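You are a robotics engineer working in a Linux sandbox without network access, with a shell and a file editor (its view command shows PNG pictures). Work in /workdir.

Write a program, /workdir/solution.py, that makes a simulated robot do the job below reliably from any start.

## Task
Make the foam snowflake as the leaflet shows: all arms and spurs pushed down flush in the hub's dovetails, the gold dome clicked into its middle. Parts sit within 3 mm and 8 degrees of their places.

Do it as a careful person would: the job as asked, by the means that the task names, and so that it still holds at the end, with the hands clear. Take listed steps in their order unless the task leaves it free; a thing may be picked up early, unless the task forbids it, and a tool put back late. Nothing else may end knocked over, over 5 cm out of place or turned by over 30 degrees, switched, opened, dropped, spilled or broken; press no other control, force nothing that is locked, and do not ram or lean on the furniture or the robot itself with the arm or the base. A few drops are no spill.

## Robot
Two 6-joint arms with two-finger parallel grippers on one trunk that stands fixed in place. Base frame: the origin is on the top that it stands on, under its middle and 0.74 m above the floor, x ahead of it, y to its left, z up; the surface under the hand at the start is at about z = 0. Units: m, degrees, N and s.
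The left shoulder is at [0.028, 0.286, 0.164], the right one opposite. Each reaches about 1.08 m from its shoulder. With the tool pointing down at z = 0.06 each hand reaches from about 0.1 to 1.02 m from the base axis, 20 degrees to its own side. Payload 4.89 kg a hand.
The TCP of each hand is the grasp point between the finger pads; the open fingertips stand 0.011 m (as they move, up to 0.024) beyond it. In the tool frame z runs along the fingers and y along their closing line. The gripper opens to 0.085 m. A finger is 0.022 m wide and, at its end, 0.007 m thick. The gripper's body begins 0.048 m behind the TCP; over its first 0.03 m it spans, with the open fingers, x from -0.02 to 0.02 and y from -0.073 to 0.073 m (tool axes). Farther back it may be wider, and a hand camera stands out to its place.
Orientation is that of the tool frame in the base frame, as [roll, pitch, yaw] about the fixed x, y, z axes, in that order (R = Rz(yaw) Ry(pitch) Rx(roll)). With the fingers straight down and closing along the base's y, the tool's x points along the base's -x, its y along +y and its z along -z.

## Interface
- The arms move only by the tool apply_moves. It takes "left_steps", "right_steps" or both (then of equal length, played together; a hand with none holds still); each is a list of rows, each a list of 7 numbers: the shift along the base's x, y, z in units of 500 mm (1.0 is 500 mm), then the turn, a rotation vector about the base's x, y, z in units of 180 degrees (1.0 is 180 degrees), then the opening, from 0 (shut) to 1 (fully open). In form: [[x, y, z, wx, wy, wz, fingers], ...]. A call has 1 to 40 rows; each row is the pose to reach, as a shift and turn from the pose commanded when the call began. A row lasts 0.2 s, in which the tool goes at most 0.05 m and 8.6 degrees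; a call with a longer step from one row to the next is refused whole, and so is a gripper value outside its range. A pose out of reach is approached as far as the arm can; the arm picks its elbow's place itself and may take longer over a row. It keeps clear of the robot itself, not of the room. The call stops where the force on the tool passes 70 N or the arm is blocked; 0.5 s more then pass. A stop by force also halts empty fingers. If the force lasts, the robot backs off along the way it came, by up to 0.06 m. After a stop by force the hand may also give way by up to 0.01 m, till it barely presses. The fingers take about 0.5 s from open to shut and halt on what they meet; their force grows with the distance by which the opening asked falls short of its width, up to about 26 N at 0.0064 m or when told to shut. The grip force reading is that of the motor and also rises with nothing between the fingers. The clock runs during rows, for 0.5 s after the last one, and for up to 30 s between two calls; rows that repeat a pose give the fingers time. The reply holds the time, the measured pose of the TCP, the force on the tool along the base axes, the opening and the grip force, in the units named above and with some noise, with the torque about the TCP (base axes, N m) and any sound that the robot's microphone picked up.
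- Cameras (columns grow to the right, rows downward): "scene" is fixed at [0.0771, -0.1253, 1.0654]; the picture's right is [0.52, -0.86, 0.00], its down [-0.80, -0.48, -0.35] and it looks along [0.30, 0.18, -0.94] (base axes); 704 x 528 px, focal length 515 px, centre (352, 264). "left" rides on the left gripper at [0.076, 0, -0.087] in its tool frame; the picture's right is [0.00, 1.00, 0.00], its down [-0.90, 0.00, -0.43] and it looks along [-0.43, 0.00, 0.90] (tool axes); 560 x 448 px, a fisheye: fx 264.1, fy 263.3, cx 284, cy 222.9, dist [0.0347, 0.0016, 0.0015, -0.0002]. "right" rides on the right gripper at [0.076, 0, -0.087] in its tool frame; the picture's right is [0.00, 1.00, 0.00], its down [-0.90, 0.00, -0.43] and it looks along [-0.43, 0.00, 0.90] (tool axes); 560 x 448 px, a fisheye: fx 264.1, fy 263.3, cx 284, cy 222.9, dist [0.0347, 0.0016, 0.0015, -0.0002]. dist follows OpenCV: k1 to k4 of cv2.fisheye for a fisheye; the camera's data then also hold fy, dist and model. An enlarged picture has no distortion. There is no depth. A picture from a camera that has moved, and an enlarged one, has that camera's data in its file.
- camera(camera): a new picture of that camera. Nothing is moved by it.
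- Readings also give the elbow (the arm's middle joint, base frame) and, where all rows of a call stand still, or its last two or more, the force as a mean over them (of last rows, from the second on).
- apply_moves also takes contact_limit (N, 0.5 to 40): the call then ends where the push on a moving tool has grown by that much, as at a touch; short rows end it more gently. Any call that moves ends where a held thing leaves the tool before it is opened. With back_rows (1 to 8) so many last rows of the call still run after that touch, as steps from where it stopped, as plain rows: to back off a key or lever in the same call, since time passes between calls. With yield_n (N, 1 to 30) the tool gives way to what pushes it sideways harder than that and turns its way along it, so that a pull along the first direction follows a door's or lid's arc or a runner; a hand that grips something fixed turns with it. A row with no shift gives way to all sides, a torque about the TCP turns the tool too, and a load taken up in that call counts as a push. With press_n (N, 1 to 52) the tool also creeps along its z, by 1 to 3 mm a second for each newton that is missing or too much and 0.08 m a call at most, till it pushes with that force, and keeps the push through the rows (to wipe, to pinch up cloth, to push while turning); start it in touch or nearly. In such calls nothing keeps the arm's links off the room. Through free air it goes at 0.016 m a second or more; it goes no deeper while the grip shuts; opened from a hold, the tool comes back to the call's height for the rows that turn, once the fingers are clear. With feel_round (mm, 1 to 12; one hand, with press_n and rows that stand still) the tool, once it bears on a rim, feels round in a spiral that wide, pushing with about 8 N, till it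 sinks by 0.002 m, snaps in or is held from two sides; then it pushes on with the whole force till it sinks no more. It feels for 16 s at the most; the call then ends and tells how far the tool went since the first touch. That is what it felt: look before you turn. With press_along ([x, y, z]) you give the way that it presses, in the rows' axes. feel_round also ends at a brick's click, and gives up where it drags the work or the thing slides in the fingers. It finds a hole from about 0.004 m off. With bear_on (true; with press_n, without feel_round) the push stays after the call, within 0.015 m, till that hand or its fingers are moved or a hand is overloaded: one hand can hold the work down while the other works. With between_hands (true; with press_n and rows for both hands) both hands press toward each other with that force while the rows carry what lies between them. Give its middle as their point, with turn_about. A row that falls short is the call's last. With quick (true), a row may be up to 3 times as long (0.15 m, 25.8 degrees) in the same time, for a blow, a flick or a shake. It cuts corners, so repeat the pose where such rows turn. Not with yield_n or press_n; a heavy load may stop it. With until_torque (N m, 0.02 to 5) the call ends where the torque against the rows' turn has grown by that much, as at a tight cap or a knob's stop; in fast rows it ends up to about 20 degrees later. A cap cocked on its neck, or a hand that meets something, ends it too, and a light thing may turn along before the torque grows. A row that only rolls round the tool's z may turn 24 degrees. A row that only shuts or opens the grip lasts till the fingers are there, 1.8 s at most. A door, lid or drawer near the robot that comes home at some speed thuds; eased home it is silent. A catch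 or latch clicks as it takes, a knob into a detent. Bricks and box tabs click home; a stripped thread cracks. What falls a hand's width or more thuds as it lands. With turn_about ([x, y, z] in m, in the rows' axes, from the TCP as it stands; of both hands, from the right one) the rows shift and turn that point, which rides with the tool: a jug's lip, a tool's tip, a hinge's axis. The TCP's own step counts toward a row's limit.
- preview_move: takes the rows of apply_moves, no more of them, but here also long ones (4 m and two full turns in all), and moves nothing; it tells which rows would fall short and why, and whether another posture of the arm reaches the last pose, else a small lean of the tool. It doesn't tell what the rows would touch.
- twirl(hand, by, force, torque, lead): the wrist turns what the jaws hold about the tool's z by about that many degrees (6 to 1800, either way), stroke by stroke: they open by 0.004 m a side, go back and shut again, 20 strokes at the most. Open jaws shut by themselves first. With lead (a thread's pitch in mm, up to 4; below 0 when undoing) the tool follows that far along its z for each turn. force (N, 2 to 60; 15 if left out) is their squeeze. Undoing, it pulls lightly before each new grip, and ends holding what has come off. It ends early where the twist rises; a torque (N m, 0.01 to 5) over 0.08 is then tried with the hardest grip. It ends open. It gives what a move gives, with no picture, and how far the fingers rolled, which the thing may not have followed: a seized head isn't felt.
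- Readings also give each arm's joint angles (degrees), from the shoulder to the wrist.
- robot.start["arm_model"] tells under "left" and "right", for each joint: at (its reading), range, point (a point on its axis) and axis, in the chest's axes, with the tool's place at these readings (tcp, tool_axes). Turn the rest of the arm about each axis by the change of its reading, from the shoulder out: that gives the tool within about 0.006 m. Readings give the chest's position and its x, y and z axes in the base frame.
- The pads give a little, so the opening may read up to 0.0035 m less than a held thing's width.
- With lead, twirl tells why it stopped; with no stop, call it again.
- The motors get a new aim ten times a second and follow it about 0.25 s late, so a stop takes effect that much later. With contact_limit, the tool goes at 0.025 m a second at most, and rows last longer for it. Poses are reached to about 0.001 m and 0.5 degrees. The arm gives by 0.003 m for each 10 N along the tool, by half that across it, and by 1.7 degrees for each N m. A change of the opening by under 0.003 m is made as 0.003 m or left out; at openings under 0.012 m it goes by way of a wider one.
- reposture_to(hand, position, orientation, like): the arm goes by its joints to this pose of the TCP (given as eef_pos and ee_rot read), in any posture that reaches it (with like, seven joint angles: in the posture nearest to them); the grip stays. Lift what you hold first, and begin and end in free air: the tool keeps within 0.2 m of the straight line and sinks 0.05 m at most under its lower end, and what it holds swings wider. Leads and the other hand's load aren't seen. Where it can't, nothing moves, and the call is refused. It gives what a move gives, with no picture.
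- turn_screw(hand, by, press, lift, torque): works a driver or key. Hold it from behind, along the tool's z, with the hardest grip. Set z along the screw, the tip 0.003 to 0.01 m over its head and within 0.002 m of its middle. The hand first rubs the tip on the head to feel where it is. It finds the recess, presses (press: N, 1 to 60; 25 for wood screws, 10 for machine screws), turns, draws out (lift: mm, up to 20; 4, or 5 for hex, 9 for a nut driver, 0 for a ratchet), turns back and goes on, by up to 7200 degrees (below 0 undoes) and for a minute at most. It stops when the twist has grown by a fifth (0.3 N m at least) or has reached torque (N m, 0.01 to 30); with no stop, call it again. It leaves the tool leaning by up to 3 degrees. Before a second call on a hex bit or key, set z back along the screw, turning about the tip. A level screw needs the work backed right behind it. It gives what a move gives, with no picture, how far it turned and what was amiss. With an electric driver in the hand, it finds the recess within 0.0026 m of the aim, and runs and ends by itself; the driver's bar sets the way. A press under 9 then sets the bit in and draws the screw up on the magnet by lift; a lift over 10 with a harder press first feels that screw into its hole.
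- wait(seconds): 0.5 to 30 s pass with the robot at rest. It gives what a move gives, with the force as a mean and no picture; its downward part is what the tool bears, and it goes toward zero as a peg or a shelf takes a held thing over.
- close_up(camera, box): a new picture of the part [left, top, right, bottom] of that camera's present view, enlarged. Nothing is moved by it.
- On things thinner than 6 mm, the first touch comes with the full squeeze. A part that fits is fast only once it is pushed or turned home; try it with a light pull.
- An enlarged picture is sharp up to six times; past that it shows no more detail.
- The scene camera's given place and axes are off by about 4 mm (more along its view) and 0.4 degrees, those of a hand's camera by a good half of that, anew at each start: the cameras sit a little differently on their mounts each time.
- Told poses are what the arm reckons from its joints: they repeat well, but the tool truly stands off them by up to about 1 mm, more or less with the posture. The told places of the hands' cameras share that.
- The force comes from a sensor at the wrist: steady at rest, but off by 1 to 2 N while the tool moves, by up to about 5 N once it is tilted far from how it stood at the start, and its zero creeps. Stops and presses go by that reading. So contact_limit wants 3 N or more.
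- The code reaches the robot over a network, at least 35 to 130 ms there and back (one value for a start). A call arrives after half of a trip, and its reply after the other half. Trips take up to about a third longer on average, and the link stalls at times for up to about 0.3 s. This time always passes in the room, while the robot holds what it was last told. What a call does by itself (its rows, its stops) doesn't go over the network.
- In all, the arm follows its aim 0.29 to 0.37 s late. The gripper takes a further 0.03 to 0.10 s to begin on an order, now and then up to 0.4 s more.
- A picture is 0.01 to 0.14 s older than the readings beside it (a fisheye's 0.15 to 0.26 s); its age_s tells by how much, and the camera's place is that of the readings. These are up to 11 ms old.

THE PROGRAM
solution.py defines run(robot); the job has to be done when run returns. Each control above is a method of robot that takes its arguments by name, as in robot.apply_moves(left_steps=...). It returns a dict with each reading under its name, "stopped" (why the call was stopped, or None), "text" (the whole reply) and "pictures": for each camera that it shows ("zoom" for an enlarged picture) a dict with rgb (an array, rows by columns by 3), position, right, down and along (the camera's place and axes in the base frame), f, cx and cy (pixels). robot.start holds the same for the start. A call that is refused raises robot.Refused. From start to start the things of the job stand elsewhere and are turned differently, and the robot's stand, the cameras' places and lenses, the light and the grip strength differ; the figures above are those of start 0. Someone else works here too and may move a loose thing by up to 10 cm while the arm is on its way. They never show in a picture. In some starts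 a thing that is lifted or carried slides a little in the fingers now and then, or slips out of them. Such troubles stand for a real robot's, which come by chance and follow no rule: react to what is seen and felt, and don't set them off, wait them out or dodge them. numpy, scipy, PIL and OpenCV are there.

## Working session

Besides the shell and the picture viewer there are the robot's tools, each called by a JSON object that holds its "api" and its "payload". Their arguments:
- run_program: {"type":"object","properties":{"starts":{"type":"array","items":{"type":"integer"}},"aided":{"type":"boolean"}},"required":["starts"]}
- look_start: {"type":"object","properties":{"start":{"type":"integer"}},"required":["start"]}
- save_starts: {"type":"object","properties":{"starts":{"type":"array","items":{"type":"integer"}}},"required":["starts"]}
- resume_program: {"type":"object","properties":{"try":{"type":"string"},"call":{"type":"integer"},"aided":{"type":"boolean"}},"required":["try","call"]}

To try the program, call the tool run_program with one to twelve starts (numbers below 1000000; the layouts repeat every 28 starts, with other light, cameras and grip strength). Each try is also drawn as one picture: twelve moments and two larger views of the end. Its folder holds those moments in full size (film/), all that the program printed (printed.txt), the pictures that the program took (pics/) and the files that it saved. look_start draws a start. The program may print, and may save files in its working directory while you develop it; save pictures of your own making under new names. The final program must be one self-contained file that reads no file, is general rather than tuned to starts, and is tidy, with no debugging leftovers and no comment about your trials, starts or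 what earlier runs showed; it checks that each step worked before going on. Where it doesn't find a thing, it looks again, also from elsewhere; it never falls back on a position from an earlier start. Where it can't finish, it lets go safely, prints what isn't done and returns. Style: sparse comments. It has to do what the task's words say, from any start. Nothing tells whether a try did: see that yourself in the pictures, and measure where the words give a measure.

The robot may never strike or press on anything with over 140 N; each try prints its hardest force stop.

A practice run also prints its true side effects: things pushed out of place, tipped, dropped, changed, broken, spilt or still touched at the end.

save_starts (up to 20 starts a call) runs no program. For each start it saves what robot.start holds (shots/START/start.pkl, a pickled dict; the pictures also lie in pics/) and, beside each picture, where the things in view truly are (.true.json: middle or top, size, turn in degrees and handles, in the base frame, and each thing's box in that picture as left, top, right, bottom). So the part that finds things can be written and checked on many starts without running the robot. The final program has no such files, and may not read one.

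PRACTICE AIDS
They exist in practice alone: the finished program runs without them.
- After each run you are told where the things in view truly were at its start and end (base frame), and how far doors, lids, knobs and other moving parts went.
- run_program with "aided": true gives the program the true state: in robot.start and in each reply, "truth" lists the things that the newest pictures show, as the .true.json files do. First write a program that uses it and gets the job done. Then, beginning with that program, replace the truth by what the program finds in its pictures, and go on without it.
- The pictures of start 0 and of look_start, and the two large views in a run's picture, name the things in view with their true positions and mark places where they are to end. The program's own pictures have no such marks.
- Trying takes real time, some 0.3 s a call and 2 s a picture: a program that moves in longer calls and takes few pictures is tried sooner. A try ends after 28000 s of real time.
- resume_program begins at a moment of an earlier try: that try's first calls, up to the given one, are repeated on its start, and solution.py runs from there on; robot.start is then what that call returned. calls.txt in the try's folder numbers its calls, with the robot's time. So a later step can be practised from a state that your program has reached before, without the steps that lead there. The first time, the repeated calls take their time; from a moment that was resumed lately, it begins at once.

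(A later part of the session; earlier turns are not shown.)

```bash
cd /workdir && cat src/e_plan.py
```

```text
# ---------------------------------------------------------------- planning

HOVER = 60 * MM
TRAVEL_HEIGHTS = (0.095, 0.14, 0.2, 0.27, 0.34)
WIDTH = {"spur": 16 * MM, "arm": 17.7 * MM, "dome": 43 * MM}
RELEASE = 8 * MM


@dataclass
class Grasp:
    tool: np.ndarray  # in the part's frame
    width: float
    opening: float
    roll: float = 0  # about the part's length, when it is put down


@dataclass
class Plan:
    hand: Hand
    part: Part
    grasp: Grasp
    goal: np.ndarray
    slot: int = None


def pinch(frame, width, slack, roll=0):
    """A grasp that comes down the frame's z, closes along its y, and has the fingertips at its origin."""
    return Grasp(frame @ shift(z=fingertip(width - 4 * MM)) @ FLIP, width, width + slack * MM, roll)


def leaning_pinch(x, z, yaw, pitch, askew, width, slack, base=np.eye(4), roll=0):
    """Like pinch, leaning so that the pads' lower corner stays at the height z."""
    z += 11 * abs(np.sin(np.radians(pitch))) + (width / MM / 2 + slack / 2 + 7) * abs(np.sin(np.radians(askew))) / 2
    return pinch(base @ shift(x * MM, 0, z * MM) @ turn("ZYX", (yaw, pitch, askew)), width, slack, roll)


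def fitting_grasps(part):
    """Grasps from which the camera sees the part's tail or peg go in."""
    if part.kind == "dome":
        return [leaning_pinch(0, 3, yaw, 0, 0, WIDTH["dome"], slack) for slack in (18, 9) for yaw in range(0, 360, 15)]
    if part.on_side:
        return []
    places = {"spur": (18, 22), "arm": (20, 22)}[part.kind]
    return [leaning_pinch(x, z, 0, 0, 0, WIDTH[part.kind], slack) for z in (-7, -3) for slack in (14, 9) for x in places]


def turning_grasps():
    """End-to-end grasps of a spur on its side, which lay it flat as the hand leans over."""
    return [pinch(shift(13 * MM) @ turn("x", -90) @ turn("z", 90 * way) @ turn("y", 25) @ shift(-5 * MM, 0, -3.8 * MM),
                  54 * MM, 14, roll if way < 0 else 180 - roll)
            for roll in (10, 22) for way in (-1, 1)]


def moving_grasps(part):
    """All grasps that can take a part elsewhere, the surest first."""
    places = {"spur": (18, 10, 24), "arm": (20, 10, 0), "dome": [0]}[part.kind]
    yaws = range(0, 360, 30) if part.kind == "dome" else (0, 180)
    width, low, base, roll = WIDTH[part.kind], 3 if part.kind == "dome" else -7, np.eye(4), 0
    if part.on_side:
        width, low, base, roll = THICK, -5, turn("x", -90), 90 if part.kind == "spur" else 55
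    ranked = []
    for (rank, x), up, yaw, pitch, askew, slack in itertools.product(
            enumerate(places), (0, 4), yaws, range(-48, 49, 12), (0, -8, 8, -16, 16, -24, 24), (14, 9)):
        grasp = leaning_pinch(x, low + up, yaw, pitch, askew, width, slack, base, roll)
        lean = 180 - tilt(part.at @ grasp.tool)
        ranked.append((10 * rank + 4 * up + abs(pitch) + 4 * abs(askew) + lean / 2 - 2 * slack, grasp))
    grasps = [grasp for _, grasp in sorted(ranked, key=lambda item: item[0])]
    return turning_grasps() + grasps if part.on_side and part.kind == "spur" else grasps


class Planner:
    def __init__(self, world, hands):
        self.world, self.hands = world, hands

    def hands_for(self, point):
        return sorted(self.hands, key=lambda hand: np.linalg.norm(point - hand.base))

    def can_take(self, hand, part, grasp, margin=1.5 * MM):
        tool = part.at @ grasp.tool
        return (hand.reaches(tool) and hand.reaches(tool @ shift(z=-HOVER))
                and self.world.room(hand, tool, grasp.width, part) > margin
                and all(self.world.room(hand, tool @ shift(z=-back), grasp.opening) > margin
                        for back in (0, 12 * MM, 25 * MM, HOVER)))

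    def can_leave(self, hand, part, grasp, goal):
        tool = goal @ grasp.tool
        return hand.reaches(tool) and self.world.room(hand, tool, grasp.width + RELEASE, part) > 1.5 * MM

    def lies_free(self, part):
        others = self.world.near(part.middle, 0.06, part)
        return not others or distances(apply(shift(z=12 * MM) @ part.at, part.shape.hull), others).min() > -2 * MM

    def in_the_way(self, slot, without=None):
        """The loose parts that lie where this slot's part, or the fingers that bring it, have to go."""
        kind = kind_of(slot)
        grasp = fitting_grasps(Part(kind, np.eye(4)))[0]
        fingers = apply(grasp.tool, finger_points(round((grasp.width + RELEASE) / MM)))
        pts = apply(self.world.seat(slot), np.r_[SHAPES[kind].hull, fingers])
        return [part for part in self.world.loose
                if part is not without and distances(pts, [(part.shape, part.at)]).min() < 4 * MM]

    def serves(self, hand, slot):
        return slot == DOME_SLOT or hand.reaches(self.world.seat(slot) @ shift(20 * MM) @ FLIP)

    def fittings(self, hand, part):
        """Ways for this hand to put the part straight into the hub."""
        grasps = (grasp for grasp in fitting_grasps(part) if self.can_take(hand, part, grasp))
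        for grasp in itertools.islice(grasps, 3):
            start = hand.posture(part.at @ grasp.tool)[5]
            goals = [(slot, self.world.seat(slot) @ turn("z", yaw)) for slot in self.world.free_slots(part.kind)
                     for yaw in (range(0, 360, 30) if slot == DOME_SLOT else [0])]
            goals.sort(key=lambda goal: (sum(self.serves(h, goal[0]) for h in self.hands),
                                         abs(hand.posture(goal[1] @ grasp.tool)[5] - start)))
            for slot, goal in goals:
                if self.can_leave(hand, part, grasp, goal) and not self.in_the_way(slot, part):
                    yield Plan(hand, part, grasp, goal, slot)

    def is_handy(self, part):
        """Can some hand go on with a part that lies like this?"""
        slots = self.world.free_slots(part.kind)
        return any(self.can_take(hand, part, grasp, 2 * MM)
                   for hand in self.hands if part.on_side or not slots or any(self.serves(hand, s) for s in slots)
                   for grasp in (turning_grasps() if part.on_side else fitting_grasps(part)[:24 if part.kind == "dome" else 1]))

    def free_places(self, hand, part, grasp, near):
        """Poses to put a part down in, on the board and outside the flake."""
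        world = self.world
        spots = np.array(list(itertools.product(np.arange(-0.12, 0.2, 0.02), np.arange(-0.37, 0.38, 0.02), [0.022])))
        spots = apply(world.kit, spots)
        others = [*world.things(part), (DOME_HOLDER, world.kit), *world.leaflet()]
        edges = np.concatenate([apply(at, shape.hull[::3]) for shape, at in others])
        space = np.array([np.linalg.norm(edges - spot, axis=1).min() for spot in spots])
        space = np.minimum(space, np.linalg.norm(spots - world.hub[:3, 3], axis=1) - FLAKE_RADIUS)
        cost = np.linalg.norm(spots - near, axis=1) - 5 * np.minimum(space, 0.08)
        for spot in [spots[i] for i in np.argsort(cost) if space[i] > 30 * MM][:120]:
            for yaw in range(0, 360, 30):
                at = level(*spot, yaw) @ turn("x", grasp.roll) @ shift(*-part.shape.middle)
                tips = apply(at @ grasp.tool, finger_points(round(grasp.width / MM)))
                at = shift(z=BOARD - min(apply(at, part.shape.hull)[:, 2].min(), tips[:, 2].min() - 2 * MM)) @ at
                pts = apply(at, part.shape.hull)
                if (world.over_board(pts, 5 * MM).all()
                        and np.linalg.norm(pts - world.hub[:3, 3], axis=1).min() > FLAKE_RADIUS + 5 * MM
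                        and self.can_leave(hand, part, grasp, at) and distances(pts, others).min() > 12 * MM):
                    yield at

    def removals(self, part):
        """Ways to put a part where it can be taken properly."""
        grasps = moving_grasps(part)
        for hand in self.hands_for(part.middle):
            for grasp in itertools.islice((g for g in grasps if self.can_take(hand, part, g)), 0, 200, 1):
                places = self.free_places(hand, part, grasp, part.middle)
                handy = (at for at in places if self.is_handy(self.landing(part, grasp, at)))
                for at in itertools.islice(handy, 1):
                    yield Plan(hand, part, grasp, at)

    @staticmethod
    def landing(part, grasp, at):
        """The part as it will lie when let go in this pose."""
        if grasp.roll == 90 or part.kind == "dome":
            return Part(part.kind, at, part.moves + 1)
        return Part(part.kind, level(*at[:2, 3], BOARD + THICK / 2, heading(at)), part.moves + 1)

    def plans(self, kind, active):
        """What could be done next, the best first."""
        world = self.world
        loose = [part for part in world.loose if self.lies_free(part)]
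        blocking = [part for slot in world.free_slots(kind) for part in self.in_the_way(slot)]
        wanted = sorted((part for part in loose if part.kind == kind),
                        key=lambda part: (part not in blocking, self.hands_for(part.middle)[0] is not active,
                                          np.linalg.norm(part.middle - world.hub[:3, 3])))
        for choice in (0, 1):
            for part in wanted:
                yield from itertools.islice(self.fittings(self.hands_for(part.middle)[choice], part), 3)
        neighbours = [part for part in loose for other in world.loose
                      if other.kind == kind and np.linalg.norm(part.middle - other.middle) < 0.1]
        for part in sorted(dict.fromkeys(blocking + wanted + neighbours), key=lambda part: part.moves):
            if part in loose:
                yield from itertools.islice(self.removals(part), 25)

    def route(self, hand, start, goal, opening, load=None):
        """The lowest way between two poses that is clear for the hand and for its load, a part with its pose in the hand."""
        part, held = load or (None, None)
        obstacles = self.world.fixtures() + self.world.things(part)

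        def clear(at):
            return (self.world.room(hand, at, opening, part) > 8 * MM
                    and (not load or distances(apply(at @ held, part.shape.hull), obstacles).min() > 10 * MM))

        for height in TRAVEL_HEIGHTS:
            up, over = (moved_to(at, [*at[:2, 3], max(at[2, 3], height)]) for at in (start, goal))
            sweep = hand.sweep(up, over)
            if all(map(clear, sweep[:-1])):
                rise = [up, up] if up[2, 3] > start[2, 3] + 5 * MM else []
                return rise + sweep + ([over, goal] if over[2, 3] > goal[2, 3] else [])
        raise Setback("there is no free way for the hand")
```

```bash
cd /workdir && cat src/f_job.py
```

```text
# ---------------------------------------------------------------- the job

COARSE, FINE = (5, 3, 1.5, 0.7, 0.3), (2, 1, 0.5, 0.3)
HUB_SPREAD = spread(10, [3, 3, 10])

# Places to look from: x, y to the hand's own side of the hub, z, and the hand's turn to that side.
LOOKOUTS = [(0.29, 0.08, 0.24, 0), (0.33, 0.32, 0.24, 0), (0.49, 0.28, 0.26, 0)]
MORE_LOOKOUTS = [(0.26, 0.0, 0.2, -50), (0.33, 0.2, 0.18, -30), (0.35, 0.48, 0.22, 30), (0.42, 0.12, 0.25, 110),
                 (0.5, 0.42, 0.24, 120)]


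@dataclass
class Load:
    part: Part
    grasp: Grasp
    held: np.ndarray  # the part's pose in the tool frame


def in_slot(error, height=16 * MM):
    """Is a part that is so far off its seated pose in its slot, if perhaps not down?"""
    return np.linalg.norm(error[:2, 3]) < 3 * MM and -4 * MM < error[2, 3] < height and tilt(error) < 10


class Job:
    def __init__(self, robot):
        readings = dict(robot.wait(seconds=0.5))
        self.hands = [Hand(robot, name, readings) for name in ("right", "left")]
        self.active = None
        self.world = World()
        self.planner = Planner(self.world, self.hands)
        self.home = set()

    # ------------------------------------------------------------ getting about

    def travel(self, hand, goal, opening=None, rest=3):
        wide = max(hand.gap, hand.opening if opening is None else opening)
        hand.go(self.planner.route(hand, hand.at, goal, wide, hand.load and (hand.load.part, hand.load.held)), opening, rest)

    def park(self, hand):
        goal = shift(0.35, 0.6 * hand.side, 0.34) @ FLIP
        if gap_between(hand.at, goal)[0] > 0.02:
            self.travel(hand, goal, rest=0)

    def use(self, hand):
        for other in self.hands:
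            if other is not hand:
                self.park(other)
        self.active = hand

    def visit(self, hand, goal, opening):
        """Goes to a place to look from, if the arm can."""
        self.use(hand)
        if not (hand.reaches(goal) and self.world.room(hand, goal, opening) > 8 * MM
                and hand.can_follow(self.planner.route(hand, hand.at, goal, opening))):
            return False
        self.travel(hand, goal, opening)
        return True

    def lookouts(self, hand, places):
        middle = 0.05 if self.world.kit is None else self.world.kit[1, 3]
        for x, y, z, yaw in places:
            if self.visit(hand, level(x, middle + y * hand.side, z, yaw * hand.side) @ FLIP, 0):
                yield hand.picture()

    # ------------------------------------------------------------ looking

    def fit_hub(self, view, reaches=FINE, others=()):
        world = self.world
        at, quality = fit(view, SHAPES["hub"], world.hub, reaches, (world.hub, HUB_SPREAD), [*world.placed(), *others])
        log("   hub", pp(at), "%.2f" % quality)  #D
        if quality > 0.45:
            world.hub = at
        return quality > 0.45

    def spot_hub(self, hand, wide):
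        world, shape = self.world, SHAPES["hub"]
        if world.hub is not None and self.fit_hub(hand.close_up(apply(world.hub, shape.hull)), COARSE):
            return True
        facing = 0 if world.hub is None else heading(world.hub)
        for x, y, _ in TopView(wide, world.leaflet()).bright_discs():
            guesses = [level(x, y, BOARD + THICK / 2, facing + yaw) for yaw in range(-30, 30, 4)]
            found = search(wide, shape, guesses, 25, 3)
            if found and found[0][0] > 0.3:
                view = hand.close_up(apply(found[0][1], shape.hull))
                at, quality = max((fit(view, shape, at, COARSE, (at, HUB_SPREAD)) for _, at in found), key=lambda r: r[1])
                log("hub found", pp(at), "%.2f %.2f" % (found[0][0], quality))  #D
                if quality > 0.45:
                    world.hub = at
                    if world.kit is None:
                        world.kit = level(*at[:2, 3], 0, heading(at))
                    return True
        return False

    def find_hub(self):
        for hand in self.hands:
            for wide in self.lookouts(hand, [(0.36, 0.06, 0.24, 0), *MORE_LOOKOUTS[:2], (0.42, -0.05, 0.3, 0)]):
                if self.spot_hub(hand, wide):
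                    return
        raise Setback("the hub is not to be seen")

    def calibrate(self, hand):
        """Finds how the camera sits from two opposite looks at the hub."""
        seen = []
        for yaw in (-70, 110):
            goal = level(*self.world.hub[:2, 3], 0.12, -yaw * hand.side) @ shift(0.035) @ FLIP
            if not self.visit(hand, goal, FULL_OPENING):
                return
            view = hand.close_up(apply(self.world.hub, SHAPES["hub"].hull))
            if not self.fit_hub(view, COARSE):
                raise Setback("the hub is not where it was")
            seen.append(self.world.hub[:3, 3])
        centre = np.r_[np.mean(seen, axis=0)[:2], BOARD + THICK / 2]
        error = view.at[:3, :3].T @ (centre - seen[-1])
        log("mount", hand.name, error * 1000)  #D
        if np.linalg.norm(error) < 9 * MM:
            hand.mount, hand.calibrated = shift(*error), True
            self.world.hub = moved_to(self.world.hub, centre)

    def seat_error(self, view, slot, reaches):
        """Where the part in a slot is, in the frame that it should have, and how well it was seen."""
        world, shape, seat = self.world, SHAPES[kind_of(slot)], self.world.seat(slot)
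        others = [(SHAPES["hub"], world.hub), *world.placed(slot)]
        prior = seat, spread([1, 1, 4], 0.5 if slot == DOME_SLOT else 3)
        results = []
        for rise in (0, 5 * MM, 11 * MM):
            results.append(fit(view, shape, seat @ shift(z=rise), reaches, prior, others))
            if results[-1][1] > 0.8:
                break
        at, quality = max(results, key=lambda result: result[1])
        log("   seat", slot, pp(inv(seat) @ at), "%.2f" % quality)  #D
        return inv(seat) @ at, quality

    def review_slots(self, hand, wide):
        """Notes which slots hold a part, and which of those parts are not down."""
        world = self.world
        for slot in range(13):
            shape, seat = SHAPES[kind_of(slot)], world.seat(slot)
            if slot not in world.seated and self.seat_error(wide, slot, FINE)[1] < 0.4:
                continue
            error, quality = self.seat_error(hand.close_up(apply(seat, shape.hull)), slot, FINE)
            if quality > (0.4 if slot in world.seated else 0.7) and in_slot(error):
                world.seated.add(slot)
                if error[2, 3] > 2.5 * MM:
                    self.home.discard(slot)
            else:
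                world.seated.discard(slot)
                self.home.discard(slot)

    def review(self):
        for search_first in (self.world.hub is None, True):
            if search_first:
                self.find_hub()
            hand = self.active
            if self.visit(hand, shift(*self.world.hub[:2, 3], 0.25) @ shift(0.05) @ FLIP, FULL_OPENING):
                wide = hand.picture()
                if self.spot_hub(hand, wide):
                    return self.review_slots(hand, wide)
        raise Setback("the hub is not to be seen from above")

    def identify(self, hand, wide, kind, spot, reach=35):
        """Looks closely for a part of this kind near the spot, and notes it."""
        world, shape = self.world, SHAPES[kind]
        known = world.near(spot, 0.12)
        best, quality, view = None, 0, None
        for leaning in (False, True):
            found = [at for score, at in search(wide, shape, ways_to_lie(kind, spot, leaning), reach, 6, known) if score > 0.25]
            if not found:
                continue
            if view is None or not view.inside(view.project(apply(found[0], shape.hull))).all():
                view = hand.close_up(apply(found[0], shape.middle) + Box((-50, -50, -10), (50, 50, 10)).hull * (1 if kind == "arm" else 0.7))
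            for guess in found:
                prior = guess, spread(15, 0.5 if kind == "dome" and not leaning else 25)
                at, score = fit(view, shape, guess, COARSE, prior)
                if score > quality + 0.05 * leaning and self.is_plausible(view, kind, at):
                    best, quality = world.settled(kind, at, view.eye), score
            if quality > 0.8:
                break
        log("identify", kind, spot * 1000, "%.2f" % quality, "" if best is None else pp(best @ shift(*shape.middle)))  #D
        if quality > 0.6:
            world.loose.append(Part(kind, best))

    def is_plausible(self, view, kind, at):
        world, shape = self.world, SHAPES[kind]
        overlap = distances(apply(at, shape.hull), world.things()) < -2 * MM
        duplicate = any(np.linalg.norm(apply(at, shape.middle) - apply(where, other.middle)) < 14 * MM
                        for other, where in world.things() if other is shape)
        return (-8 * MM < world.height_over_ground(shape, at) < 35 * MM and overlap.mean() < 0.15 and not duplicate
                and colour_fits(view, kind, at))

    def missing(self):
        return [kind for kind in SLOTS
                if len(self.world.free_slots(kind)) > sum(part.kind == kind for part in self.world.loose)]

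    def scan(self, hand, wide):
        world = self.world
        for _ in range(2):
            count = len(world.loose)
            for kind, spot in TopView(wide, world.things() + world.leaflet()).blobs():
                x, y, _ = apply(inv(world.kit), spot)
                if kind in self.missing() and spot[0] > -0.02 and x < 0.38 and abs(y) < 0.58:
                    self.identify(hand, wide, kind, spot)
            if len(world.loose) == count:
                break

    def scan_flake(self, hand, wide):
        """Looks for parts that lie on or against the flake, where their colour does not stand out."""
        for kind in self.missing():
            for x, y in [(0, 0), *(0.08 * turn("z", a)[:2, 0] for a in range(0, 360, 60))]:
                if kind in self.missing():
                    self.identify(hand, wide, kind, apply(self.world.hub, [x, y, 15 * MM]), 48)

    def survey(self):
        """Finds the hub, what is in it, and all loose parts."""
        world = self.world
        world.loose = []
        self.review()
        for hand in self.hands:
            if not hand.calibrated:
                self.calibrate(hand)
        for places in (LOOKOUTS, MORE_LOOKOUTS):
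            for hand in sorted(self.hands, key=lambda hand: hand is not self.active):
                for place in places:
                    for wide in self.lookouts(hand, [place] if self.missing() else []):
                        self.scan(hand, wide)
                        if place is MORE_LOOKOUTS[0]:
                            self.scan_flake(hand, wide)
        log("survey", sorted(world.seated), [p.kind for p in world.loose], "missing", self.missing())  #D

    def look_again(self, hand, part):
        """Updates a loose part's pose from close by."""
        view = hand.close_up(apply(part.at, part.shape.hull))
        view.blockers += self.world.leaflet()
        prior = part.at, spread(8, 0.5 if part.kind == "dome" and tilt(part.at) < 3 else 10)
        at, quality = fit(view, part.shape, part.at, COARSE, prior, self.world.near(part.middle, 0.05, part))
        log("   again", part.kind, pp(inv(part.at) @ at), "%.2f" % quality)  #D
        if quality > 0.65:
            part.at = self.world.settled(part.kind, at, view.eye)
            return
        self.world.loose.remove(part)
        wide = hand.picture()
        self.identify(hand, wide, part.kind, part.middle)
        self.scan(hand, wide)
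        if part.kind in self.missing():
            raise Setback(f"a {part.kind} is not where it was")

    def look_at_load(self, hand, slot):
        """Measures the held part and the hub in one picture."""
        world, load = self.world, hand.load
        part, guess = load.part, hand.at @ load.held
        shape = part.shape if part.kind == "dome" else part.shape.squashed(min(hand.gap / load.grasp.width, 1))
        hub = SHAPES["hub"].hull if slot == DOME_SLOT else apply(turn("z", 30 * slot), [[0, -0.04, 0.01], [0, 0.04, 0.01]])
        view = hand.close_up(np.r_[apply(guess, shape.hull[shape.hull[:, 0] < 45 * MM]), apply(world.hub, hub)])
        loose = spread([4, 1, 4], [0.7, 4, 0.7]) if part.kind != "dome" else spread(4, 1)
        others = [(SHAPES["hub"], world.hub)]
        at, quality = fit(view, shape, guess, (3, *FINE), (guess, loose), others)
        if quality < 0.7:
            pivot = inv(load.held) @ shift(z=10 * MM)
            turned = [guess @ pivot @ turn("y", angle) @ inv(pivot) for angle in range(-30, 31, 6)]
            found = search(view, shape, turned, 14, 5, world.near(guess[:3, 3], 0.05, part))
            for _, start in found:
                other, score = fit(view, shape, start, COARSE, (start, loose * 2), others)
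                if score > quality + 0.1:
                    at, quality = other, score
        log("   load", pp(inv(guess) @ at), "%.2f" % quality)  #D
        if quality < 0.45:
            raise Setback(f"the {part.kind} is not to be seen in the fingers")
        load.held = inv(hand.at) @ at
        if not (self.fit_hub(view, (3, *FINE), [(shape, at)]) or self.fit_hub(view, (8, *COARSE), [(shape, at)])):
            raise Setback("the hub is not where it was")

    # ------------------------------------------------------------ handling

    def take(self, hand, part, grasp):
        tool = part.at @ grasp.tool
        hand.go([tool @ shift(z=-30 * MM)], grasp.opening, rest=0)
        stopped = hand.follow([tool], step=5 * MM, limit=5)
        if stopped or gap_between(hand.at, tool)[0] > 3 * MM:
            raise Setback("the fingers met something on their way down")
        hand.grip(0)
        if not 0.4 * grasp.width < hand.gap < grasp.width + 3 * MM:
            hand.grip(grasp.opening)
            raise Setback(f"the {part.kind} is not between the fingers")
        held = inv(hand.at) @ part.at
        nominal = inv(grasp.tool)
        hand.load = Load(part, grasp, moved_to(nominal, [held[0, 3], nominal[1, 3], held[2, 3]]))
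        hand.go([shift(z=50 * MM) @ hand.aim])
        self.check_load(hand)

    @staticmethod
    def check_load(hand):
        if hand.gap < 0.4 * hand.load.grasp.width:
            raise Setback(f"the {hand.load.part.kind} slipped out of the fingers")

    def release(self, hand):
        """Opens a little and draws the fingers off the part."""
        hand.grip(hand.load.grasp.width + RELEASE)
        self.world.loose = [part for part in self.world.loose if part is not hand.load.part]
        hand.load = None
        hand.follow([hand.aim @ shift(z=-35 * MM)], step=15 * MM, rest=2)

    def put_down(self, hand, goal):
        load = hand.load
        tool = goal @ inv(load.held)
        self.travel(hand, shift(z=40 * MM) @ tool, rest=0)
        self.check_load(hand)
        hand.follow([tool], step=3 * MM, limit=4)
        self.release(hand)
        self.world.loose.append(self.planner.landing(load.part, load.grasp, goal))

    def line_up(self, hand, slot, target):
        """Brings the held part to a pose given in the hub's frame, by what the camera shows."""
        for _ in range(4):
            hand.go([self.world.hub @ target @ inv(hand.load.held)], rest=2)
            self.check_load(hand)
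            self.look_at_load(hand, slot)
            error = untwist(inv(self.world.hub @ target) @ hand.aim @ hand.load.held)
            log("   error", error * [1e3, 1e3, 1e3, 57.3, 57.3, 57.3])  #D
            if (np.abs(error) < spread([0.8, 0.6, 1.2], 1.5)).all():
                return

    def insert(self, hand, slot, goal):
        world, load = self.world, hand.load
        seat, depth = inv(world.hub) @ goal, Dome.PEG if slot == DOME_SLOT else THICK

        def tool(height, nudge=0.0):
            return world.hub @ seat @ shift(nudge, 0, height) @ inv(load.held)

        self.travel(hand, tool(depth + 30 * MM), rest=0)
        for nudge in np.array([0, 0.5, -0.4]) * MM:
            self.check_load(hand)
            hand.go([tool(depth + 14 * MM)], rest=2)
            self.look_at_load(hand, slot)
            short = next((h for h in np.arange(0, 7, 1.5) * MM
                          if world.room(hand, tool(h), load.grasp.width + RELEASE, load.part) > 0), None)
            if short is None or not hand.reaches(tool(short)):
                raise Setback(f"the {load.part.kind} has slid too far in the fingers")
            self.line_up(hand, slot, seat @ shift(nudge, 0, depth + 2 * MM))
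            free = hand.force[2]
            hand.follow([tool(depth + 1.5 * MM, nudge), tool(depth - 3.5 * MM, nudge)], step=1.2 * MM, rest=2, limit=12)
            if hand.force[2] - free < 2.5 and (inv(tool(depth)) @ hand.at)[2, 3] > 2 * MM:
                break
        else:
            raise Setback(f"the {load.part.kind} does not enter the hub")
        hand.follow([tool(short + (0.5 if slot == DOME_SLOT else -0.6) * MM)], step=2.5 * MM, rest=2, limit=8)
        self.check_load(hand)
        self.look_at_load(hand, slot)
        error = inv(world.hub @ seat) @ hand.at @ load.held
        log("   in", pp(error))  #D
        if not in_slot(error, depth - 4 * MM):
            raise Setback(f"the {load.part.kind} has not gone into the hub")
        self.release(hand)
        world.seated.add(slot)

    def press(self, hand, slot, force):
        """Pushes the part in a slot down with the shut fingers."""
        top = Dome.SKIRT + Dome.CAP if slot == DOME_SLOT else THICK / 2
        spot = apply(self.world.seat(slot), [0 if slot == DOME_SLOT else 2 * MM, 0, top + fingertip(0)])
        tool = level(*spot, heading(hand.at) + 180) @ FLIP
        hand.go([shift(z=30 * MM) @ tool], 0, rest=2)
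        hand.follow([shift(z=-14 * MM) @ tool], step=2 * MM, limit=force)
        hand.follow([shift(z=40 * MM) @ tool], rest=0)
        hand.grip(50 * MM)

    def stand_over(self, slot):
        """The hand that now hovers where it sees the slot."""
        seat = self.world.seat(slot)
        if self.active and np.linalg.norm((self.active.at[:3, 3] - apply(seat, [0.02, 0, 0.05]))) < 0.035:
            return self.active
        for hand, yaw in itertools.product(self.planner.hands_for(seat[:3, 3]), (0, 40, -40)):
            if self.visit(hand, seat @ turn("z", yaw) @ shift(0.02, 0, 0.06) @ FLIP, 50 * MM):
                return hand
        raise Setback("no hand gets over the hub")

    def finish(self, slot):
        """Sees to it that a part that is in its slot is flush, and that the dome has clicked."""
        hand, shape = self.stand_over(slot), SHAPES[kind_of(slot)]
        latched = slot != DOME_SLOT or "snap" in hand.heard
        for force in (18, 28, 36, None):
            seat = self.world.seat(slot)
            view = hand.close_up(np.r_[apply(seat, shape.hull), apply(self.world.hub, SHAPES["hub"].hull)])
            if not self.fit_hub(view):
                raise Setback("the hub is not where it was")
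            error, quality = self.seat_error(view, slot, FINE)
            if quality < 0.5 or not in_slot(error):
                break
            if latched and error[2, 3] < 1.5 * MM and tilt(error) < 3:
                self.home.add(slot)
                return
            if force:
                self.press(hand, slot, force + 6 * (slot == DOME_SLOT))
                latched = latched or "snap" in hand.heard or force > 30
        self.world.seated.discard(slot)
        raise Setback(f"the {kind_of(slot)} does not sit in the hub")

    def let_go(self, hand):
        """Sets down whatever the hand holds, and gets the hand clear."""
        hand.follow([hand.at @ shift(z=-max(2 * MM, 0.085 - hand.at[2, 3]))], step=15 * MM)
        load = hand.load
        if load and hand.gap > 3 * MM:
            here = apply(hand.at @ load.held, load.part.shape.middle)
            for goal in itertools.islice(self.planner.free_places(hand, load.part, load.grasp, here), 0, 60, 5):
                try:
                    if hand.can_follow(self.planner.route(hand, hand.at, goal @ inv(load.held), hand.gap)):
                        return self.put_down(hand, goal)
                except Setback:
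                    if hand.gap < 3 * MM:
                        break
            else:
                hand.follow([moved_to(hand.at, [*hand.at[:2, 3], 0.03])], step=3 * MM, limit=3)
                return self.release(hand)
        hand.load = None

    # ------------------------------------------------------------ the order of work

    def is_workable(self, plan):
        hand, grasp = plan.hand, plan.grasp
        self.use(hand)
        pick, place = plan.part.at @ grasp.tool, plan.goal @ grasp.tool
        try:
            there = self.planner.route(hand, hand.at, pick @ shift(z=-HOVER), grasp.opening)
            across = self.planner.route(hand, shift(z=50 * MM) @ pick, shift(z=45 * MM) @ place, grasp.width,
                                        (plan.part, inv(grasp.tool)))
        except Setback:
            return False
        return hand.can_follow(there[::-3][::-1] + [pick] + across[::-3][::-1] + [place, place @ shift(z=-35 * MM)])

    def step(self, kind):
        plan = next(filter(self.is_workable, self.planner.plans(kind, self.active)), None)
        if plan is None:
            raise Setback(f"no {kind} is to be had")
        hand, part, grasp = plan.hand, plan.part, plan.grasp
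        log("PLAN", hand.name, part.kind, pp(part.at @ shift(*part.shape.middle)), "slot", plan.slot, "lean %.0f" % (180 - tilt(part.at @ grasp.tool)), "roll", grasp.roll, "" if plan.slot is not None else pp(plan.goal))  #D
        before = part.at
        self.travel(hand, part.at @ grasp.tool @ shift(z=-HOVER), max(grasp.opening, 45 * MM))
        self.look_again(hand, part)
        distance, angle = gap_between(before, part.at)
        if part not in self.world.loose or distance > 10 * MM or angle > 12 or not self.planner.can_take(hand, part, grasp, 0):
            return
        self.take(hand, part, grasp)
        if plan.slot is None:
            self.put_down(hand, plan.goal)
        else:
            hand.heard = ""
            self.insert(hand, plan.slot, plan.goal)

    def build(self):
        world, known, setbacks = self.world, False, 0
        for _ in range(150):
            try:
                if not known:
                    self.survey()
                    known = True
                if world.seated - self.home:
                    self.finish(min(world.seated - self.home))
                elif world.next_kind():
                    self.step(world.next_kind())
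                else:
                    self.review()
                    if len(self.home) == 13:
                        return
                    known = world.next_kind() is None
            except Setback as why:
                print(f"Looking again: {why}.")
                log("SETBACK", why)  #D
                known, setbacks = False, setbacks + 1
                if self.active:
                    self.let_go(self.active)
                if setbacks == 15: 
                    return
                if setbacks == 4: return  #D

    def leave(self):
        for hand in self.hands:
            if hand.load:
                self.let_go(hand)
        for hand in sorted(self.hands, key=lambda hand: hand is not self.active):
            self.park(hand)


def run(robot):
    job = Job(robot)
    try:
        job.build()
    finally:
        undone = {kind: sum(slot not in job.home for slot in slots) for kind, slots in SLOTS.items()}
        if any(undone.values()):
            print("Not done, still to be seated:", ", ".join(f"{count} {kind}" for kind, count in undone.items() if count))
        else:
            print("The snowflake is complete.")
        job.leave()
```

```bash
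cd /workdir && cat dev/build.py dev/dbg.py dev/sum.py dev/lib.py dev/t8.py dev/sub.py dev/mont.py; ls runs; ls runs/014_start22 | head -30
```

```text
import sys,glob,re
final='final' in sys.argv
extra=[a for a in sys.argv[1:] if a.endswith('.py')]
src=''.join(open(f).read() for f in sorted(glob.glob('/workdir/src/*.py')))
if final:
    src=''.join(l for l in src.splitlines(True) if not l.rstrip().endswith('#D'))
else:
    src+='\n'+open('/workdir/dev/dbg.py').read()+''.join('\n'+open(f).read() for f in extra)
open('/workdir/solution.py','w').write(src)
compile(src,'solution.py','exec'); print(len(src.splitlines()),'lines')
import pickle, time
np.set_printoptions(precision=2, suppress=True, linewidth=200)
LOG = open('log.txt', 'w', buffering=1)
_n = [0]; _t0 = time.time(); _rt = [0]; KEEP = [True]
def log(*a): print('%4.0f' % _rt[0], *a, file=LOG)
def pp(m): return f"{m[:3,3]*1000} rpy {Rotation.from_matrix(m[:3,:3]).as_euler('xyz',degrees=True)}"
def logmove(h, to, r):
    _rt[0] = r.get('t', 0)
    extra = [l for l in r['text'].split('\n') if l.startswith('heard')]
    log('   mv', h.name[0], h.at[:3, 3] * 1000, 'err', untwist(inv(to) @ h.at) * [1e3, 1e3, 1e3, 57.3, 57.3, 57.3], 'F', h.force, 'gap %.1f' % (h.gap * 1000), (r['stopped'] or '')[:90], *extra)
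def keep(h, pic):
    _n[0] += 1
    p = dict(pic); p['tool'] = h.at; p['gap'] = h.gap; p['mount'] = h.mount
    pickle.dump(p, open('p%03d.pkl' % _n[0], 'wb'))
    log('   pic', _n[0], h.name[0], pic['rgb'].shape[:2])
import sys,re,glob
import numpy as np
def nums(s): return [float(x) for x in re.findall(r'-?\d+\.?\d*(?:e-?\d+)?',s)]
for d in sys.argv[1:]:
    L=open(d+'/log.txt').read().splitlines()
    q={k:[] for k in('load','hub','again','identify')}; ev=[]; fmax=0; seats=[]
    for i,l in enumerate(L):
        w=l.split()
        if len(w)<2: continue
        if w[1] in('load','hub','again') and 'found' not in l: q[w[1]].append(float(w[-1]))
        if w[1]=='PLAN': ev.append(('%s%s%s'%(w[2][0],w[3][0].upper(),re.search(r'slot (\w+)',l).group(1).replace('None','>')+('F' if not ' roll 0 ' in l else ''))))
        if w[1]=='SETBACK': ev.append('\n   !!%s line %d: %s\n  '%(w[0],i+1,' '.join(w[2:])[:70]))
        if w[1]=='preview': ev.append('(pv)')
        if w[1]=='note': ev.append('{%s}'%' '.join(w[2:]))
        if w[1]=='survey' and not l.endswith('missing []'): ev.append('<missing %s>'%l.split('missing')[1])
        if w[1]=='mv':
            F=nums(re.search(r'F \[(.*?)\]',l).group(1)); fmax=max(fmax,np.linalg.norm(F))
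            if 'stopped' in l: ev.append('*')
            if 'heard' in l: ev.append('~'+l.split('heard:')[1].strip())
    print(d.split('/')[-1],'t',L[-1].split()[0],'Fmax %.0f'%fmax,' '.join('%s %.2f/%.2f'%(k,min(v),np.median(v)) for k,v in q.items() if v)); print('  ',' '.join(ev))
import sys,glob,pickle,time,json
sys.path.insert(0,'/workdir/dev')
for _f in sorted(glob.glob('/workdir/src/*.py')): exec(compile(open(_f).read(),_f,'exec'))
from mont import mont
np.set_printoptions(precision=2,suppress=True,linewidth=160)
def L(f): return pickle.load(open(f,'rb'))
def draw(view,items,s=1,others=()):
    im=cv2.resize(view.rgb[:,:,::-1],None,fx=s,fy=s,interpolation=cv2.INTER_CUBIC)
    for k,(shape,at) in enumerate(items):
        o=[x for j,x in enumerate(items) if j!=k]+list(others)
        pts,t=view.visible_edges(shape,at,o)
        if len(pts)==0: continue
        uv,n,off,w=view.find_edges(at,pts,t,3)
        ok=((w>.1)&(abs(off)<1.3)).any(1)
        for p,g in zip(uv,ok): cv2.circle(im,tuple(np.round(((p+.5)*s-.5)*16).astype(int).tolist()),20,(0,200,0) if g else (0,0,255),-1,cv2.LINE_AA,4)
    return im
def pp(m): 
    return f"{m[:3,3]*1000} rpy {Rotation.from_matrix(m[:3,:3]).as_euler('xyz',degrees=True)}"
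def log(*a): print(*a)
def keep(*a): pass
def load(d,n):
    p=L(f'{d}/p{n:03d}.pkl'); boxes=[*finger_boxes(max(round(p["gap"]/MM)-2,0)),PALM]
    return View(p,p['mount'],[(b,p['tool']) for b in boxes])
from lib import *
d=sys.argv[1]; ims=[]
kind=sys.argv[2]
for n in map(int,sys.argv[3:]):
    v=load(d,n); p=v.pic
    g=fitting_grasps(Part(kind,np.eye(4)))[0]; guess=p['tool']@inv(g.tool)
    S=SHAPES[kind] if kind=='dome' else SHAPES[kind].squashed(p['gap']/g.width)
    at,q=fit(v,S,guess,(3,*FINE),(guess,spread([4,1,4],[.7,4,.7]))); print(n,pp(inv(guess)@at),q)
    cv2.imwrite(f'/tmp/i{n}.png',draw(v,[(S,at)],2)); ims.append(f'/tmp/i{n}.png')
import subprocess; subprocess.run(['python','dev/mont.py','/tmp/m.png','3','700','800',*ims])
def sub(f,*pairs):
    f='/workdir/src/'+f; s=open(f).read()
    for a,b in zip(pairs[::2],pairs[1::2]):
        assert s.count(a)==1,(s.count(a),a)
        s=s.replace(a,b)
    open(f,'w').write(s)
import sys,cv2,numpy as np
def mont(files,out,cols=3,w=640,h=500):
    ims=[]
    for f in files:
        im=cv2.imread(f) if isinstance(f,str) else f
        s=min(w/im.shape[1],h/im.shape[0]); im=cv2.resize(im,None,fx=s,fy=s,interpolation=cv2.INTER_AREA if s<1 else cv2.INTER_CUBIC)
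        c=np.zeros((h,w,3),np.uint8); c[:im.shape[0],:im.shape[1]]=im[:h,:w]
        if isinstance(f,str): cv2.putText(c,f.split('/')[-1][:-4],(4,16),0,.55,(0,255,255),1,cv2.LINE_AA)
        ims.append(c)
    while len(ims)%cols: ims.append(np.zeros_like(ims[0]))
    cv2.imwrite(out,np.vstack([np.hstack(ims[i:i+cols]) for i in range(0,len(ims),cols)]))
if __name__=='__main__':
    mont(sys.argv[5:],sys.argv[1],int(sys.argv[2]),int(sys.argv[3]),int(sys.argv[4]))
003_start9
004_start9
005_start1
006_start1
007_start9
008_start9
009_start9
010_start9
011_start0
011_start14
011_start17
011_start2
012_start22
013_start22
014_start22
calls.txt
film
film.png
log.txt
p001.pkl
p002.pkl
p003.pkl
p004.pkl
p005.pkl
p006.pkl
p007.pkl
p008.pkl
p009.pkl
p010.pkl
p011.pkl
p012.pkl
p013.pkl
p014.pkl
p015.pkl
p016.pkl
p017.pkl
p018.pkl
p019.pkl
p020.pkl
p021.pkl
p022.pkl
p023.pkl
p024.pkl
p025.pkl
p026.pkl
```

```bash
cd /workdir && grep -n -E "load|seat| in |PLAN|hub" runs/014_start22/log.txt | sed -n 60,200p | cut -c1-150
```

```text
203: 196    in [-0.93 -0.82  0.16] rpy [-0.2  -2.53 -0.27]
207: 200    hub [378.62 -18.8   21.63] rpy [-0.14 -0.09  0.04] 0.84
208: 200    seat 0 [-0.48 -0.3   1.17] rpy [-0.1  0.1 -0.9] 0.89
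209: 200 PLAN left spur [427.23 114.81  22.  ] rpy [  0.     0.   118.73] slot 10 lean 0 roll 0 
222: 219    hub [378.3  -19.2   22.33] rpy [ 0.02 -0.06  0.03] 0.88
224: 219    seat 0 [-0.57 -0.49  1.64] rpy [-0.4  -0.57 -0.67] 0.78
225: 219    seat 1 [-0.71 -0.87 -2.03] rpy [-0.11  0.62 -5.25] 0.17
227: 219    seat 2 [-0.26  0.07  0.77] rpy [-0.11  0.94  0.1 ] 0.83
228: 219    seat 3 [-0.12  0.26 -0.11] rpy [-0.33 -0.38 -0.19] 0.04
230: 219    seat 4 [-0.58 -0.32  0.48] rpy [ 0.04  0.77 -0.41] 0.87
231: 219    seat 5 [-0.33  0.12 -0.19] rpy [-0.5  -0.61  0.13] 0.10
232: 219    seat 6 [-0.12  0.2  -0.1 ] rpy [-0.09 -0.15  0.23] 0.30
233: 219    seat 7 [-0.18  0.05 -0.06] rpy [ 0.12 -0.39  0.2 ] 0.07
235: 219    seat 8 [-0.63  0.17  0.49] rpy [ 0.03  0.08 -0.09] 0.79
236: 219    seat 9 [ 0.03 -0.53  0.18] rpy [ 0.85 -0.25 -1.63] 0.06
237: 219    seat 10 [ 0.02 -0.27 -0.  ] rpy [ 0.38 -0.01  0.32] 0.09
238: 219    seat 11 [-0.08 -0.08 -0.36] rpy [ 0.22 -0.27  0.63] 0.12
239: 219    seat 12 [0. 0. 0.] rpy [-0.  0.  0.] 0.00
275: 250 PLAN left spur [235.98  94.52  22.  ] rpy [  0.     0.   121.98] slot 6 lean 0 roll 0 
288: 278    load [-0.3  -0.47  0.53] rpy [ 0.11  0.22 -0.  ] 0.81
289: 278    hub [378.   -19.25  21.6 ] rpy [-0.18  0.08  0.02] 0.91
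292: 280    load [ 0.04 -0.22  0.56] rpy [-0.01  0.24 -0.  ] 0.85
293: 280    hub [378.   -18.92  21.83] rpy [-0.19  0.02  0.03] 0.92
298: 285    load [ 0.16  0.03 -0.78] rpy [-0.2  -0.8  -0.11] 0.74
299: 285    hub [378.   -19.09  21.5 ] rpy [-0.2  -0.    0.02] 0.83
300: 285    in [-0.16  0.3  -0.18] rpy [-0.5  -0.45 -0.23]
304: 288    hub [378.07 -19.04  21.77] rpy [-0.17  0.03  0.02] 0.86
305: 288    seat 6 [-0.24  0.25  0.19] rpy [ 0.21  0.16 -0.01] 0.85
306: 288 PLAN left spur [493.36 124.62  22.  ] rpy [  0.     0.   130.44] slot 10 lean 0 roll 0 
319: 315    load [-0.69  0.74  0.14] rpy [-0.2   0.7  -0.13] 0.81
320: 315    hub [378.39 -19.07  21.8 ] rpy [-0.17 -0.04  0.03] 0.88
323: 316    load [ 0.08 -0.25  0.49] rpy [ 0.04 -0.02  0.02] 0.77
324: 316    hub [378.42 -19.03  21.83] rpy [-0.17 -0.06  0.01] 0.87
329: 321    load [-1.21 -0.17  0.68] rpy [-0.02 -0.88  0.02] 0.69
330: 321    hub [378.32 -19.04  21.35] rpy [-0.16 -0.03  0.03] 0.82
331: 321    in [-1.03  0.22  1.18] rpy [-0.13 -0.54 -0.11]
335: 325    hub [378.3  -19.15  21.72] rpy [-0.17 -0.07  0.03] 0.87
336: 325    seat 10 [-0.41  0.26  1.04] rpy [0.26 0.05 0.15] 0.87
337: 325 PLAN left arm [495.54  22.62  22.  ] rpy [  0.     0.   -88.25] slot 7 lean 0 roll 0 
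348: 339    load [-0.6  -0.76  1.65] rpy [-0.21 -0.33  0.03] 0.82
349: 339    hub [378.09 -18.83  21.52] rpy [-0.16  0.07  0.  ] 0.87
352: 341    load [-0.08  0.41  0.63] rpy [-0.03 -0.14 -0.08] 0.90
353: 341    hub [378.07 -19.19  21.47] rpy [-0.2   0.09  0.02] 0.88
356: 346    mv l [311.9 -57.8  39. ] err [ 0.41  0.07 -2.9   0.06  0.01  0.28] F [-0.1  0.   0.4] gap 10.0 stopped in row 9 (left hand): the force on 
358: 346    load [-0.25 -0.07 -0.11] rpy [-0.04 -1.25 -0.19] 0.78
359: 346    hub [378.08 -19.02  21.55] rpy [-0.21  0.03  0.02] 0.86
360: 346    in [-0.55  0.22  2.16] rpy [-0.13 -1.29 -0.46]
364: 350    hub [377.88 -19.15  21.7 ] rpy [-0.2   0.07  0.02] 0.86
365: 350    seat 7 [-0.54  0.07  1.78] rpy [-0.06  0.84 -0.23] 0.94
367: 356    mv l [327.2 -47.5  51.9] err [-0.06 -0.72 -9.72  0.   -0.1  -0.  ] F [-0.6  0.3  4.5] gap 0.0 stopped in row 23 (left hand): the force on 
371: 359    hub [377.88 -18.79  21.94] rpy [-0.23  0.15 -1.35] 0.91
372: 359    seat 7 [-0.14  0.26  0.63] rpy [-0.01  0.38  1.67] 0.93
374: 366 PLAN right arm [ 429.42 -135.2    22.  ] rpy [ 0.    0.   27.81] slot 5 lean 0 roll 0 
385: 383    load [0.27 0.94 1.75] rpy [0.26 0.28 0.17] 0.82
386: 383    hub [376.24 -20.57  22.03] rpy [-0.12 -0.05 -1.23] 0.89
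389: 384    load [-0.22  0.05 -0.03] rpy [ 0.04  0.14 -0.02] 0.83
390: 384    hub [376.27 -20.75  22.14] rpy [-0.09 -0.06 -1.23] 0.92
395: 389    load [-0.39 -0.06 -0.33] rpy [ 0.05  0.8  -0.05] 0.79
396: 389    hub [376.19 -20.66  21.81] rpy [-0.05 -0.05 -1.25] 0.86
397: 389    in [-0.65 -0.6   1.23] rpy [0.13 0.65 0.15]
401: 393    hub [376.25 -20.66  21.96] rpy [-0.06 -0.06 -1.25] 0.90
402: 393    seat 5 [-0.16 -0.29  0.65] rpy [-0.06  0.3  -0.22] 0.93
403: 393 PLAN right arm [ 317.63 -329.23   22.  ] rpy [   0.      0.   -163.04] slot 9 lean 0 roll 0 
415: 417    load [ 0.08 -0.15  1.4 ] rpy [-0.27 -0.07  0.09] 0.89
416: 417    hub [376.41 -20.7   21.99] rpy [-0.04  0.05 -1.27] 0.89
419: 419    load [-0.09  0.05  0.27] rpy [ 0.05 -0.01  0.02] 0.92
420: 419    hub [376.44 -20.74  21.91] rpy [-0.05  0.03 -1.25] 0.89
423: 424    mv r [374.7 -96.4  38.9] err [ 0.51 -0.1  -2.15 -0.11 -0.33 -0.26] F [-0.8  0.   0. ] gap 10.0 stopped in row 8 (right hand): the force on
425: 424    load [-0.02  0.09 -0.46] rpy [-0.06  0.99  0.02] 0.84
426: 424    hub [376.38 -20.9   21.77] rpy [-0.04  0.06 -1.23] 0.86
427: 424    in [-0.6  -0.04  1.13] rpy [0.08 0.65 0.27]
431: 427    hub [376.49 -20.81  21.84] rpy [-0.03  0.06 -1.25] 0.90
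432: 427    seat 9 [-0.31 -0.02  0.73] rpy [-0.06  0.34  0.26] 0.95
434: 435 PLAN left arm [367.25 280.52  22.  ] rpy [ 0.    0.   85.01] slot 1 lean 0 roll 0 
445: 453    load [-0.25  0.39  1.64] rpy [-0.17  0.18 -0.07] 0.85
446: 453    hub [378.33 -18.57  21.65] rpy [-0.06 -0.1  -1.34] 0.84
449: 454    load [-0.21  0.1   0.68] rpy [ 0.01 -0.18 -0.08] 0.84
450: 454    hub [378.23 -18.4   21.83] rpy [-0.04 -0.07 -1.35] 0.89
453: 459    mv l [445.5  17.4  38.9] err [ 0.09 -0.37 -2.9   0.29 -0.26  0.19] F [-0.1 -0.2  1. ] gap 10.0 stopped in row 9 (left hand): the force on 
455: 459    load [-1.03 -0.36  0.68] rpy [-0.07 -0.1   0.04] 0.62
456: 459    hub [378.35 -18.38  21.59] rpy [-0.09 -0.07 -1.34] 0.85
457: 459    in [-1.17 -0.71  3.15] rpy [-0.31 -0.38 -0.16]
461: 463    hub [378.22 -18.42  21.8 ] rpy [-0.09 -0.18 -1.36] 0.89
462: 463    seat 1 [-0.81 -0.22  2.24] rpy [ 0.02  0.97 -0.53] 0.92
464: 470    mv l [428.8   9.4  52.1] err [ 0.31  0.08 -9.87  0.    0.1  -0.  ] F [-0.4  0.1  4.2] gap 0.0 stopped in row 23 (left hand): the force on 
468: 473    hub [378.23 -18.34  21.85] rpy [-0.14 -0.14 -0.36] 0.89
469: 473    seat 1 [-0.11 -0.26  0.64] rpy [ 0.24  0.24 -1.63] 0.95
470: 473 PLAN left arm [473.52 340.87  22.  ] rpy [   0.      0.   -126.69] slot 11 lean 0 roll 0 
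481: 495    load [-0.24  0.44  1.92] rpy [-0.14  0.02 -0.14] 0.85
482: 495    hub [378.24 -18.54  21.46] rpy [-0.27 -0.27 -0.37] 0.88
485: 496    load [-0.16  0.23  0.72] rpy [ 0.04 -0.27 -0.01] 0.83
486: 496    hub [378.35 -18.37  21.74] rpy [-0.24 -0.26 -0.36] 0.88
489: 501    mv l [444.3 -57.2  39.6] err [-0.57  0.45 -3.02  0.03 -0.21  0.09] F [ 0.1 -0.1  1.1] gap 10.0 stopped in row 9 (left hand): the force on 
491: 501    load [-0.26 -0.29 -0.56] rpy [-0.04  0.38  0.06] 0.73
492: 501    hub [378.23 -18.53  21.53] rpy [-0.2  -0.19 -0.36] 0.86
493: 501    in [0.39 0.38 2.08] rpy [-0.07  0.09 -0.03]
497: 505    hub [378.19 -18.45  21.89] rpy [-0.2  -0.17 -0.34] 0.90
498: 505    seat 11 [0.42 0.04 1.83] rpy [0.04 1.24 0.13] 0.92
500: 512    mv l [428.1 -47.9  52.4] err [ 0.   -0.27 -9.94 -0.1   0.1   0.1 ] F [-0.3 -0.5  3.7] gap 0.0 stopped in row 22 (left hand): the force on 
504: 514    hub [378.49 -18.47  21.8 ] rpy [-0.21 -0.12  0.01] 0.92
505: 514    seat 11 [ 0.01 -0.13  0.51] rpy [-0.09  0.11 -0.44] 0.96
507: 520 PLAN right arm [ 173.9  -284.68   10.  ] rpy [ 0.    0.   85.42] slot None lean 24 roll 0 [ 238.02 -238.88   22.  ] rpy [  0.   0. -60.]
519: 545 PLAN right arm [ 256.02 -270.06   22.  ] rpy [  0.   0. -60.] slot 3 lean 0 roll 0 
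530: 564    load [-0.88  0.67  1.3 ] rpy [-0.09  0.31  0.12] 0.89
531: 564    hub [376.61 -20.1   21.8 ] rpy [-0.05 -0.07  0.11] 0.87
534: 566    load [-0.17 -0.37  0.02] rpy [-0.   -0.01 -0.05] 0.95
535: 566    hub [376.72 -20.12  21.87] rpy [-0.19 -0.05  0.1 ] 0.90
540: 571    load [-0.18 -0.05 -0.24] rpy [0.06 0.45 0.01] 0.80
541: 571    hub [376.72 -20.23  22.03] rpy [-0.22 -0.05  0.09] 0.88
542: 571    in [ 0.32 -0.35  1.18] rpy [ 0.02  0.02 -0.21]
546: 575    hub [376.82 -20.09  22.05] rpy [-0.15 -0.06  0.11] 0.90
547: 575    seat 3 [ 0.55 -0.17  0.75] rpy [-0.05  0.48 -0.43] 0.95
548: 575 PLAN right dome [ 512.14 -219.3    30.  ] rpy [ 0.    0.   -0.01] slot 12 lean 0 roll 0 
559: 590    load [-0.94 -0.33  1.15] rpy [ 0.03  0.57 -0.01] 0.96
560: 590    hub [376.8  -20.2   21.74] rpy [-0.16  0.    0.07] 0.94
563: 591    load [-0.32  0.17  0.23] rpy [ 0.09  0.38 -0.01] 0.92
564: 591    hub [376.74 -20.09  21.9 ] rpy [-0.17  0.03  0.1 ] 0.94
569: 595    load [ 0.1   0.31 -0.03] rpy [-0.21  0.48  0.  ] 0.97
570: 595    hub [376.75 -19.84  21.72] rpy [-0.16  0.03  0.15] 0.95
571: 595    in [-0.28 -0.02  1.71] rpy [-0.37  0.32 -0.17]
575: 599    hub [376.96 -20.32  21.7 ] rpy [-0.17  0.04  0.15] 0.94
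576: 599    seat 12 [-0.11 -0.08  1.47] rpy [ 0.12  0.14 -0.  ] 0.95
578: 606    mv r [377.3 -19.5  77.3] err [ -0.59   0.41 -13.28   0.1   -0.5    0.  ] F [-1.2 -0.3  1.4] gap 0.0 stopped in row 23 (right hand): the fo
582: 609    hub [376.64 -20.14  21.9 ] rpy [-0.15  0.02  0.16] 0.95
583: 609    seat 12 [-0.45 -0.37  0.58] rpy [ 0.09  0.13 -0.  ] 0.96
587: 612    hub [376.64 -20.49  22.44] rpy [-0.14  0.06  0.16] 0.91
589: 612    seat 0 [-0.3   0.    0.76] rpy [ 0.73  0.56 -1.82] 0.88
591: 612    seat 1 [ 0.1  -0.35 -0.11] rpy [ 0.11  0.03 -2.11] 0.94
593: 612    seat 2 [-0.54 -0.12  0.66] rpy [-0.03  0.51  0.17] 0.84
595: 612    seat 3 [ 0.81 -0.11 -0.06] rpy [ 0.05 -0.04 -0.48] 0.93
597: 612    seat 4 [-0.7  -0.16  1.06] rpy [-0.13  0.79 -0.18] 0.82
599: 612    seat 5 [ 0.21 -0.34 -0.4 ] rpy [-0.06 -0.16 -2.25] 0.91
601: 612    seat 6 [-0.14 -0.08  1.34] rpy [-0.84  1.53  0.36] 0.81
603: 612    seat 7 [ 0.92 -0.08  0.14] rpy [-0.1  -0.04 -0.53] 0.86
605: 612    seat 8 [ 0.21 -0.26 -0.07] rpy [-0.01  0.17 -0.11] 0.76
607: 612    seat 9 [ 0.33 -0.32 -0.1 ] rpy [-0.02  0.02 -2.03] 0.92
609: 612    seat 10 [ 0.25 -0.4   0.82] rpy [ 0.09  0.63 -1.5 ] 0.76
611: 612    seat 11 [ 0.77 -0.19 -0.35] rpy [-0.02  0.01 -0.52] 0.92
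613: 612    seat 12 [-0.13 -0.08 -0.05] rpy [ 0.02 -0.01 -0.  ] 1.00
```

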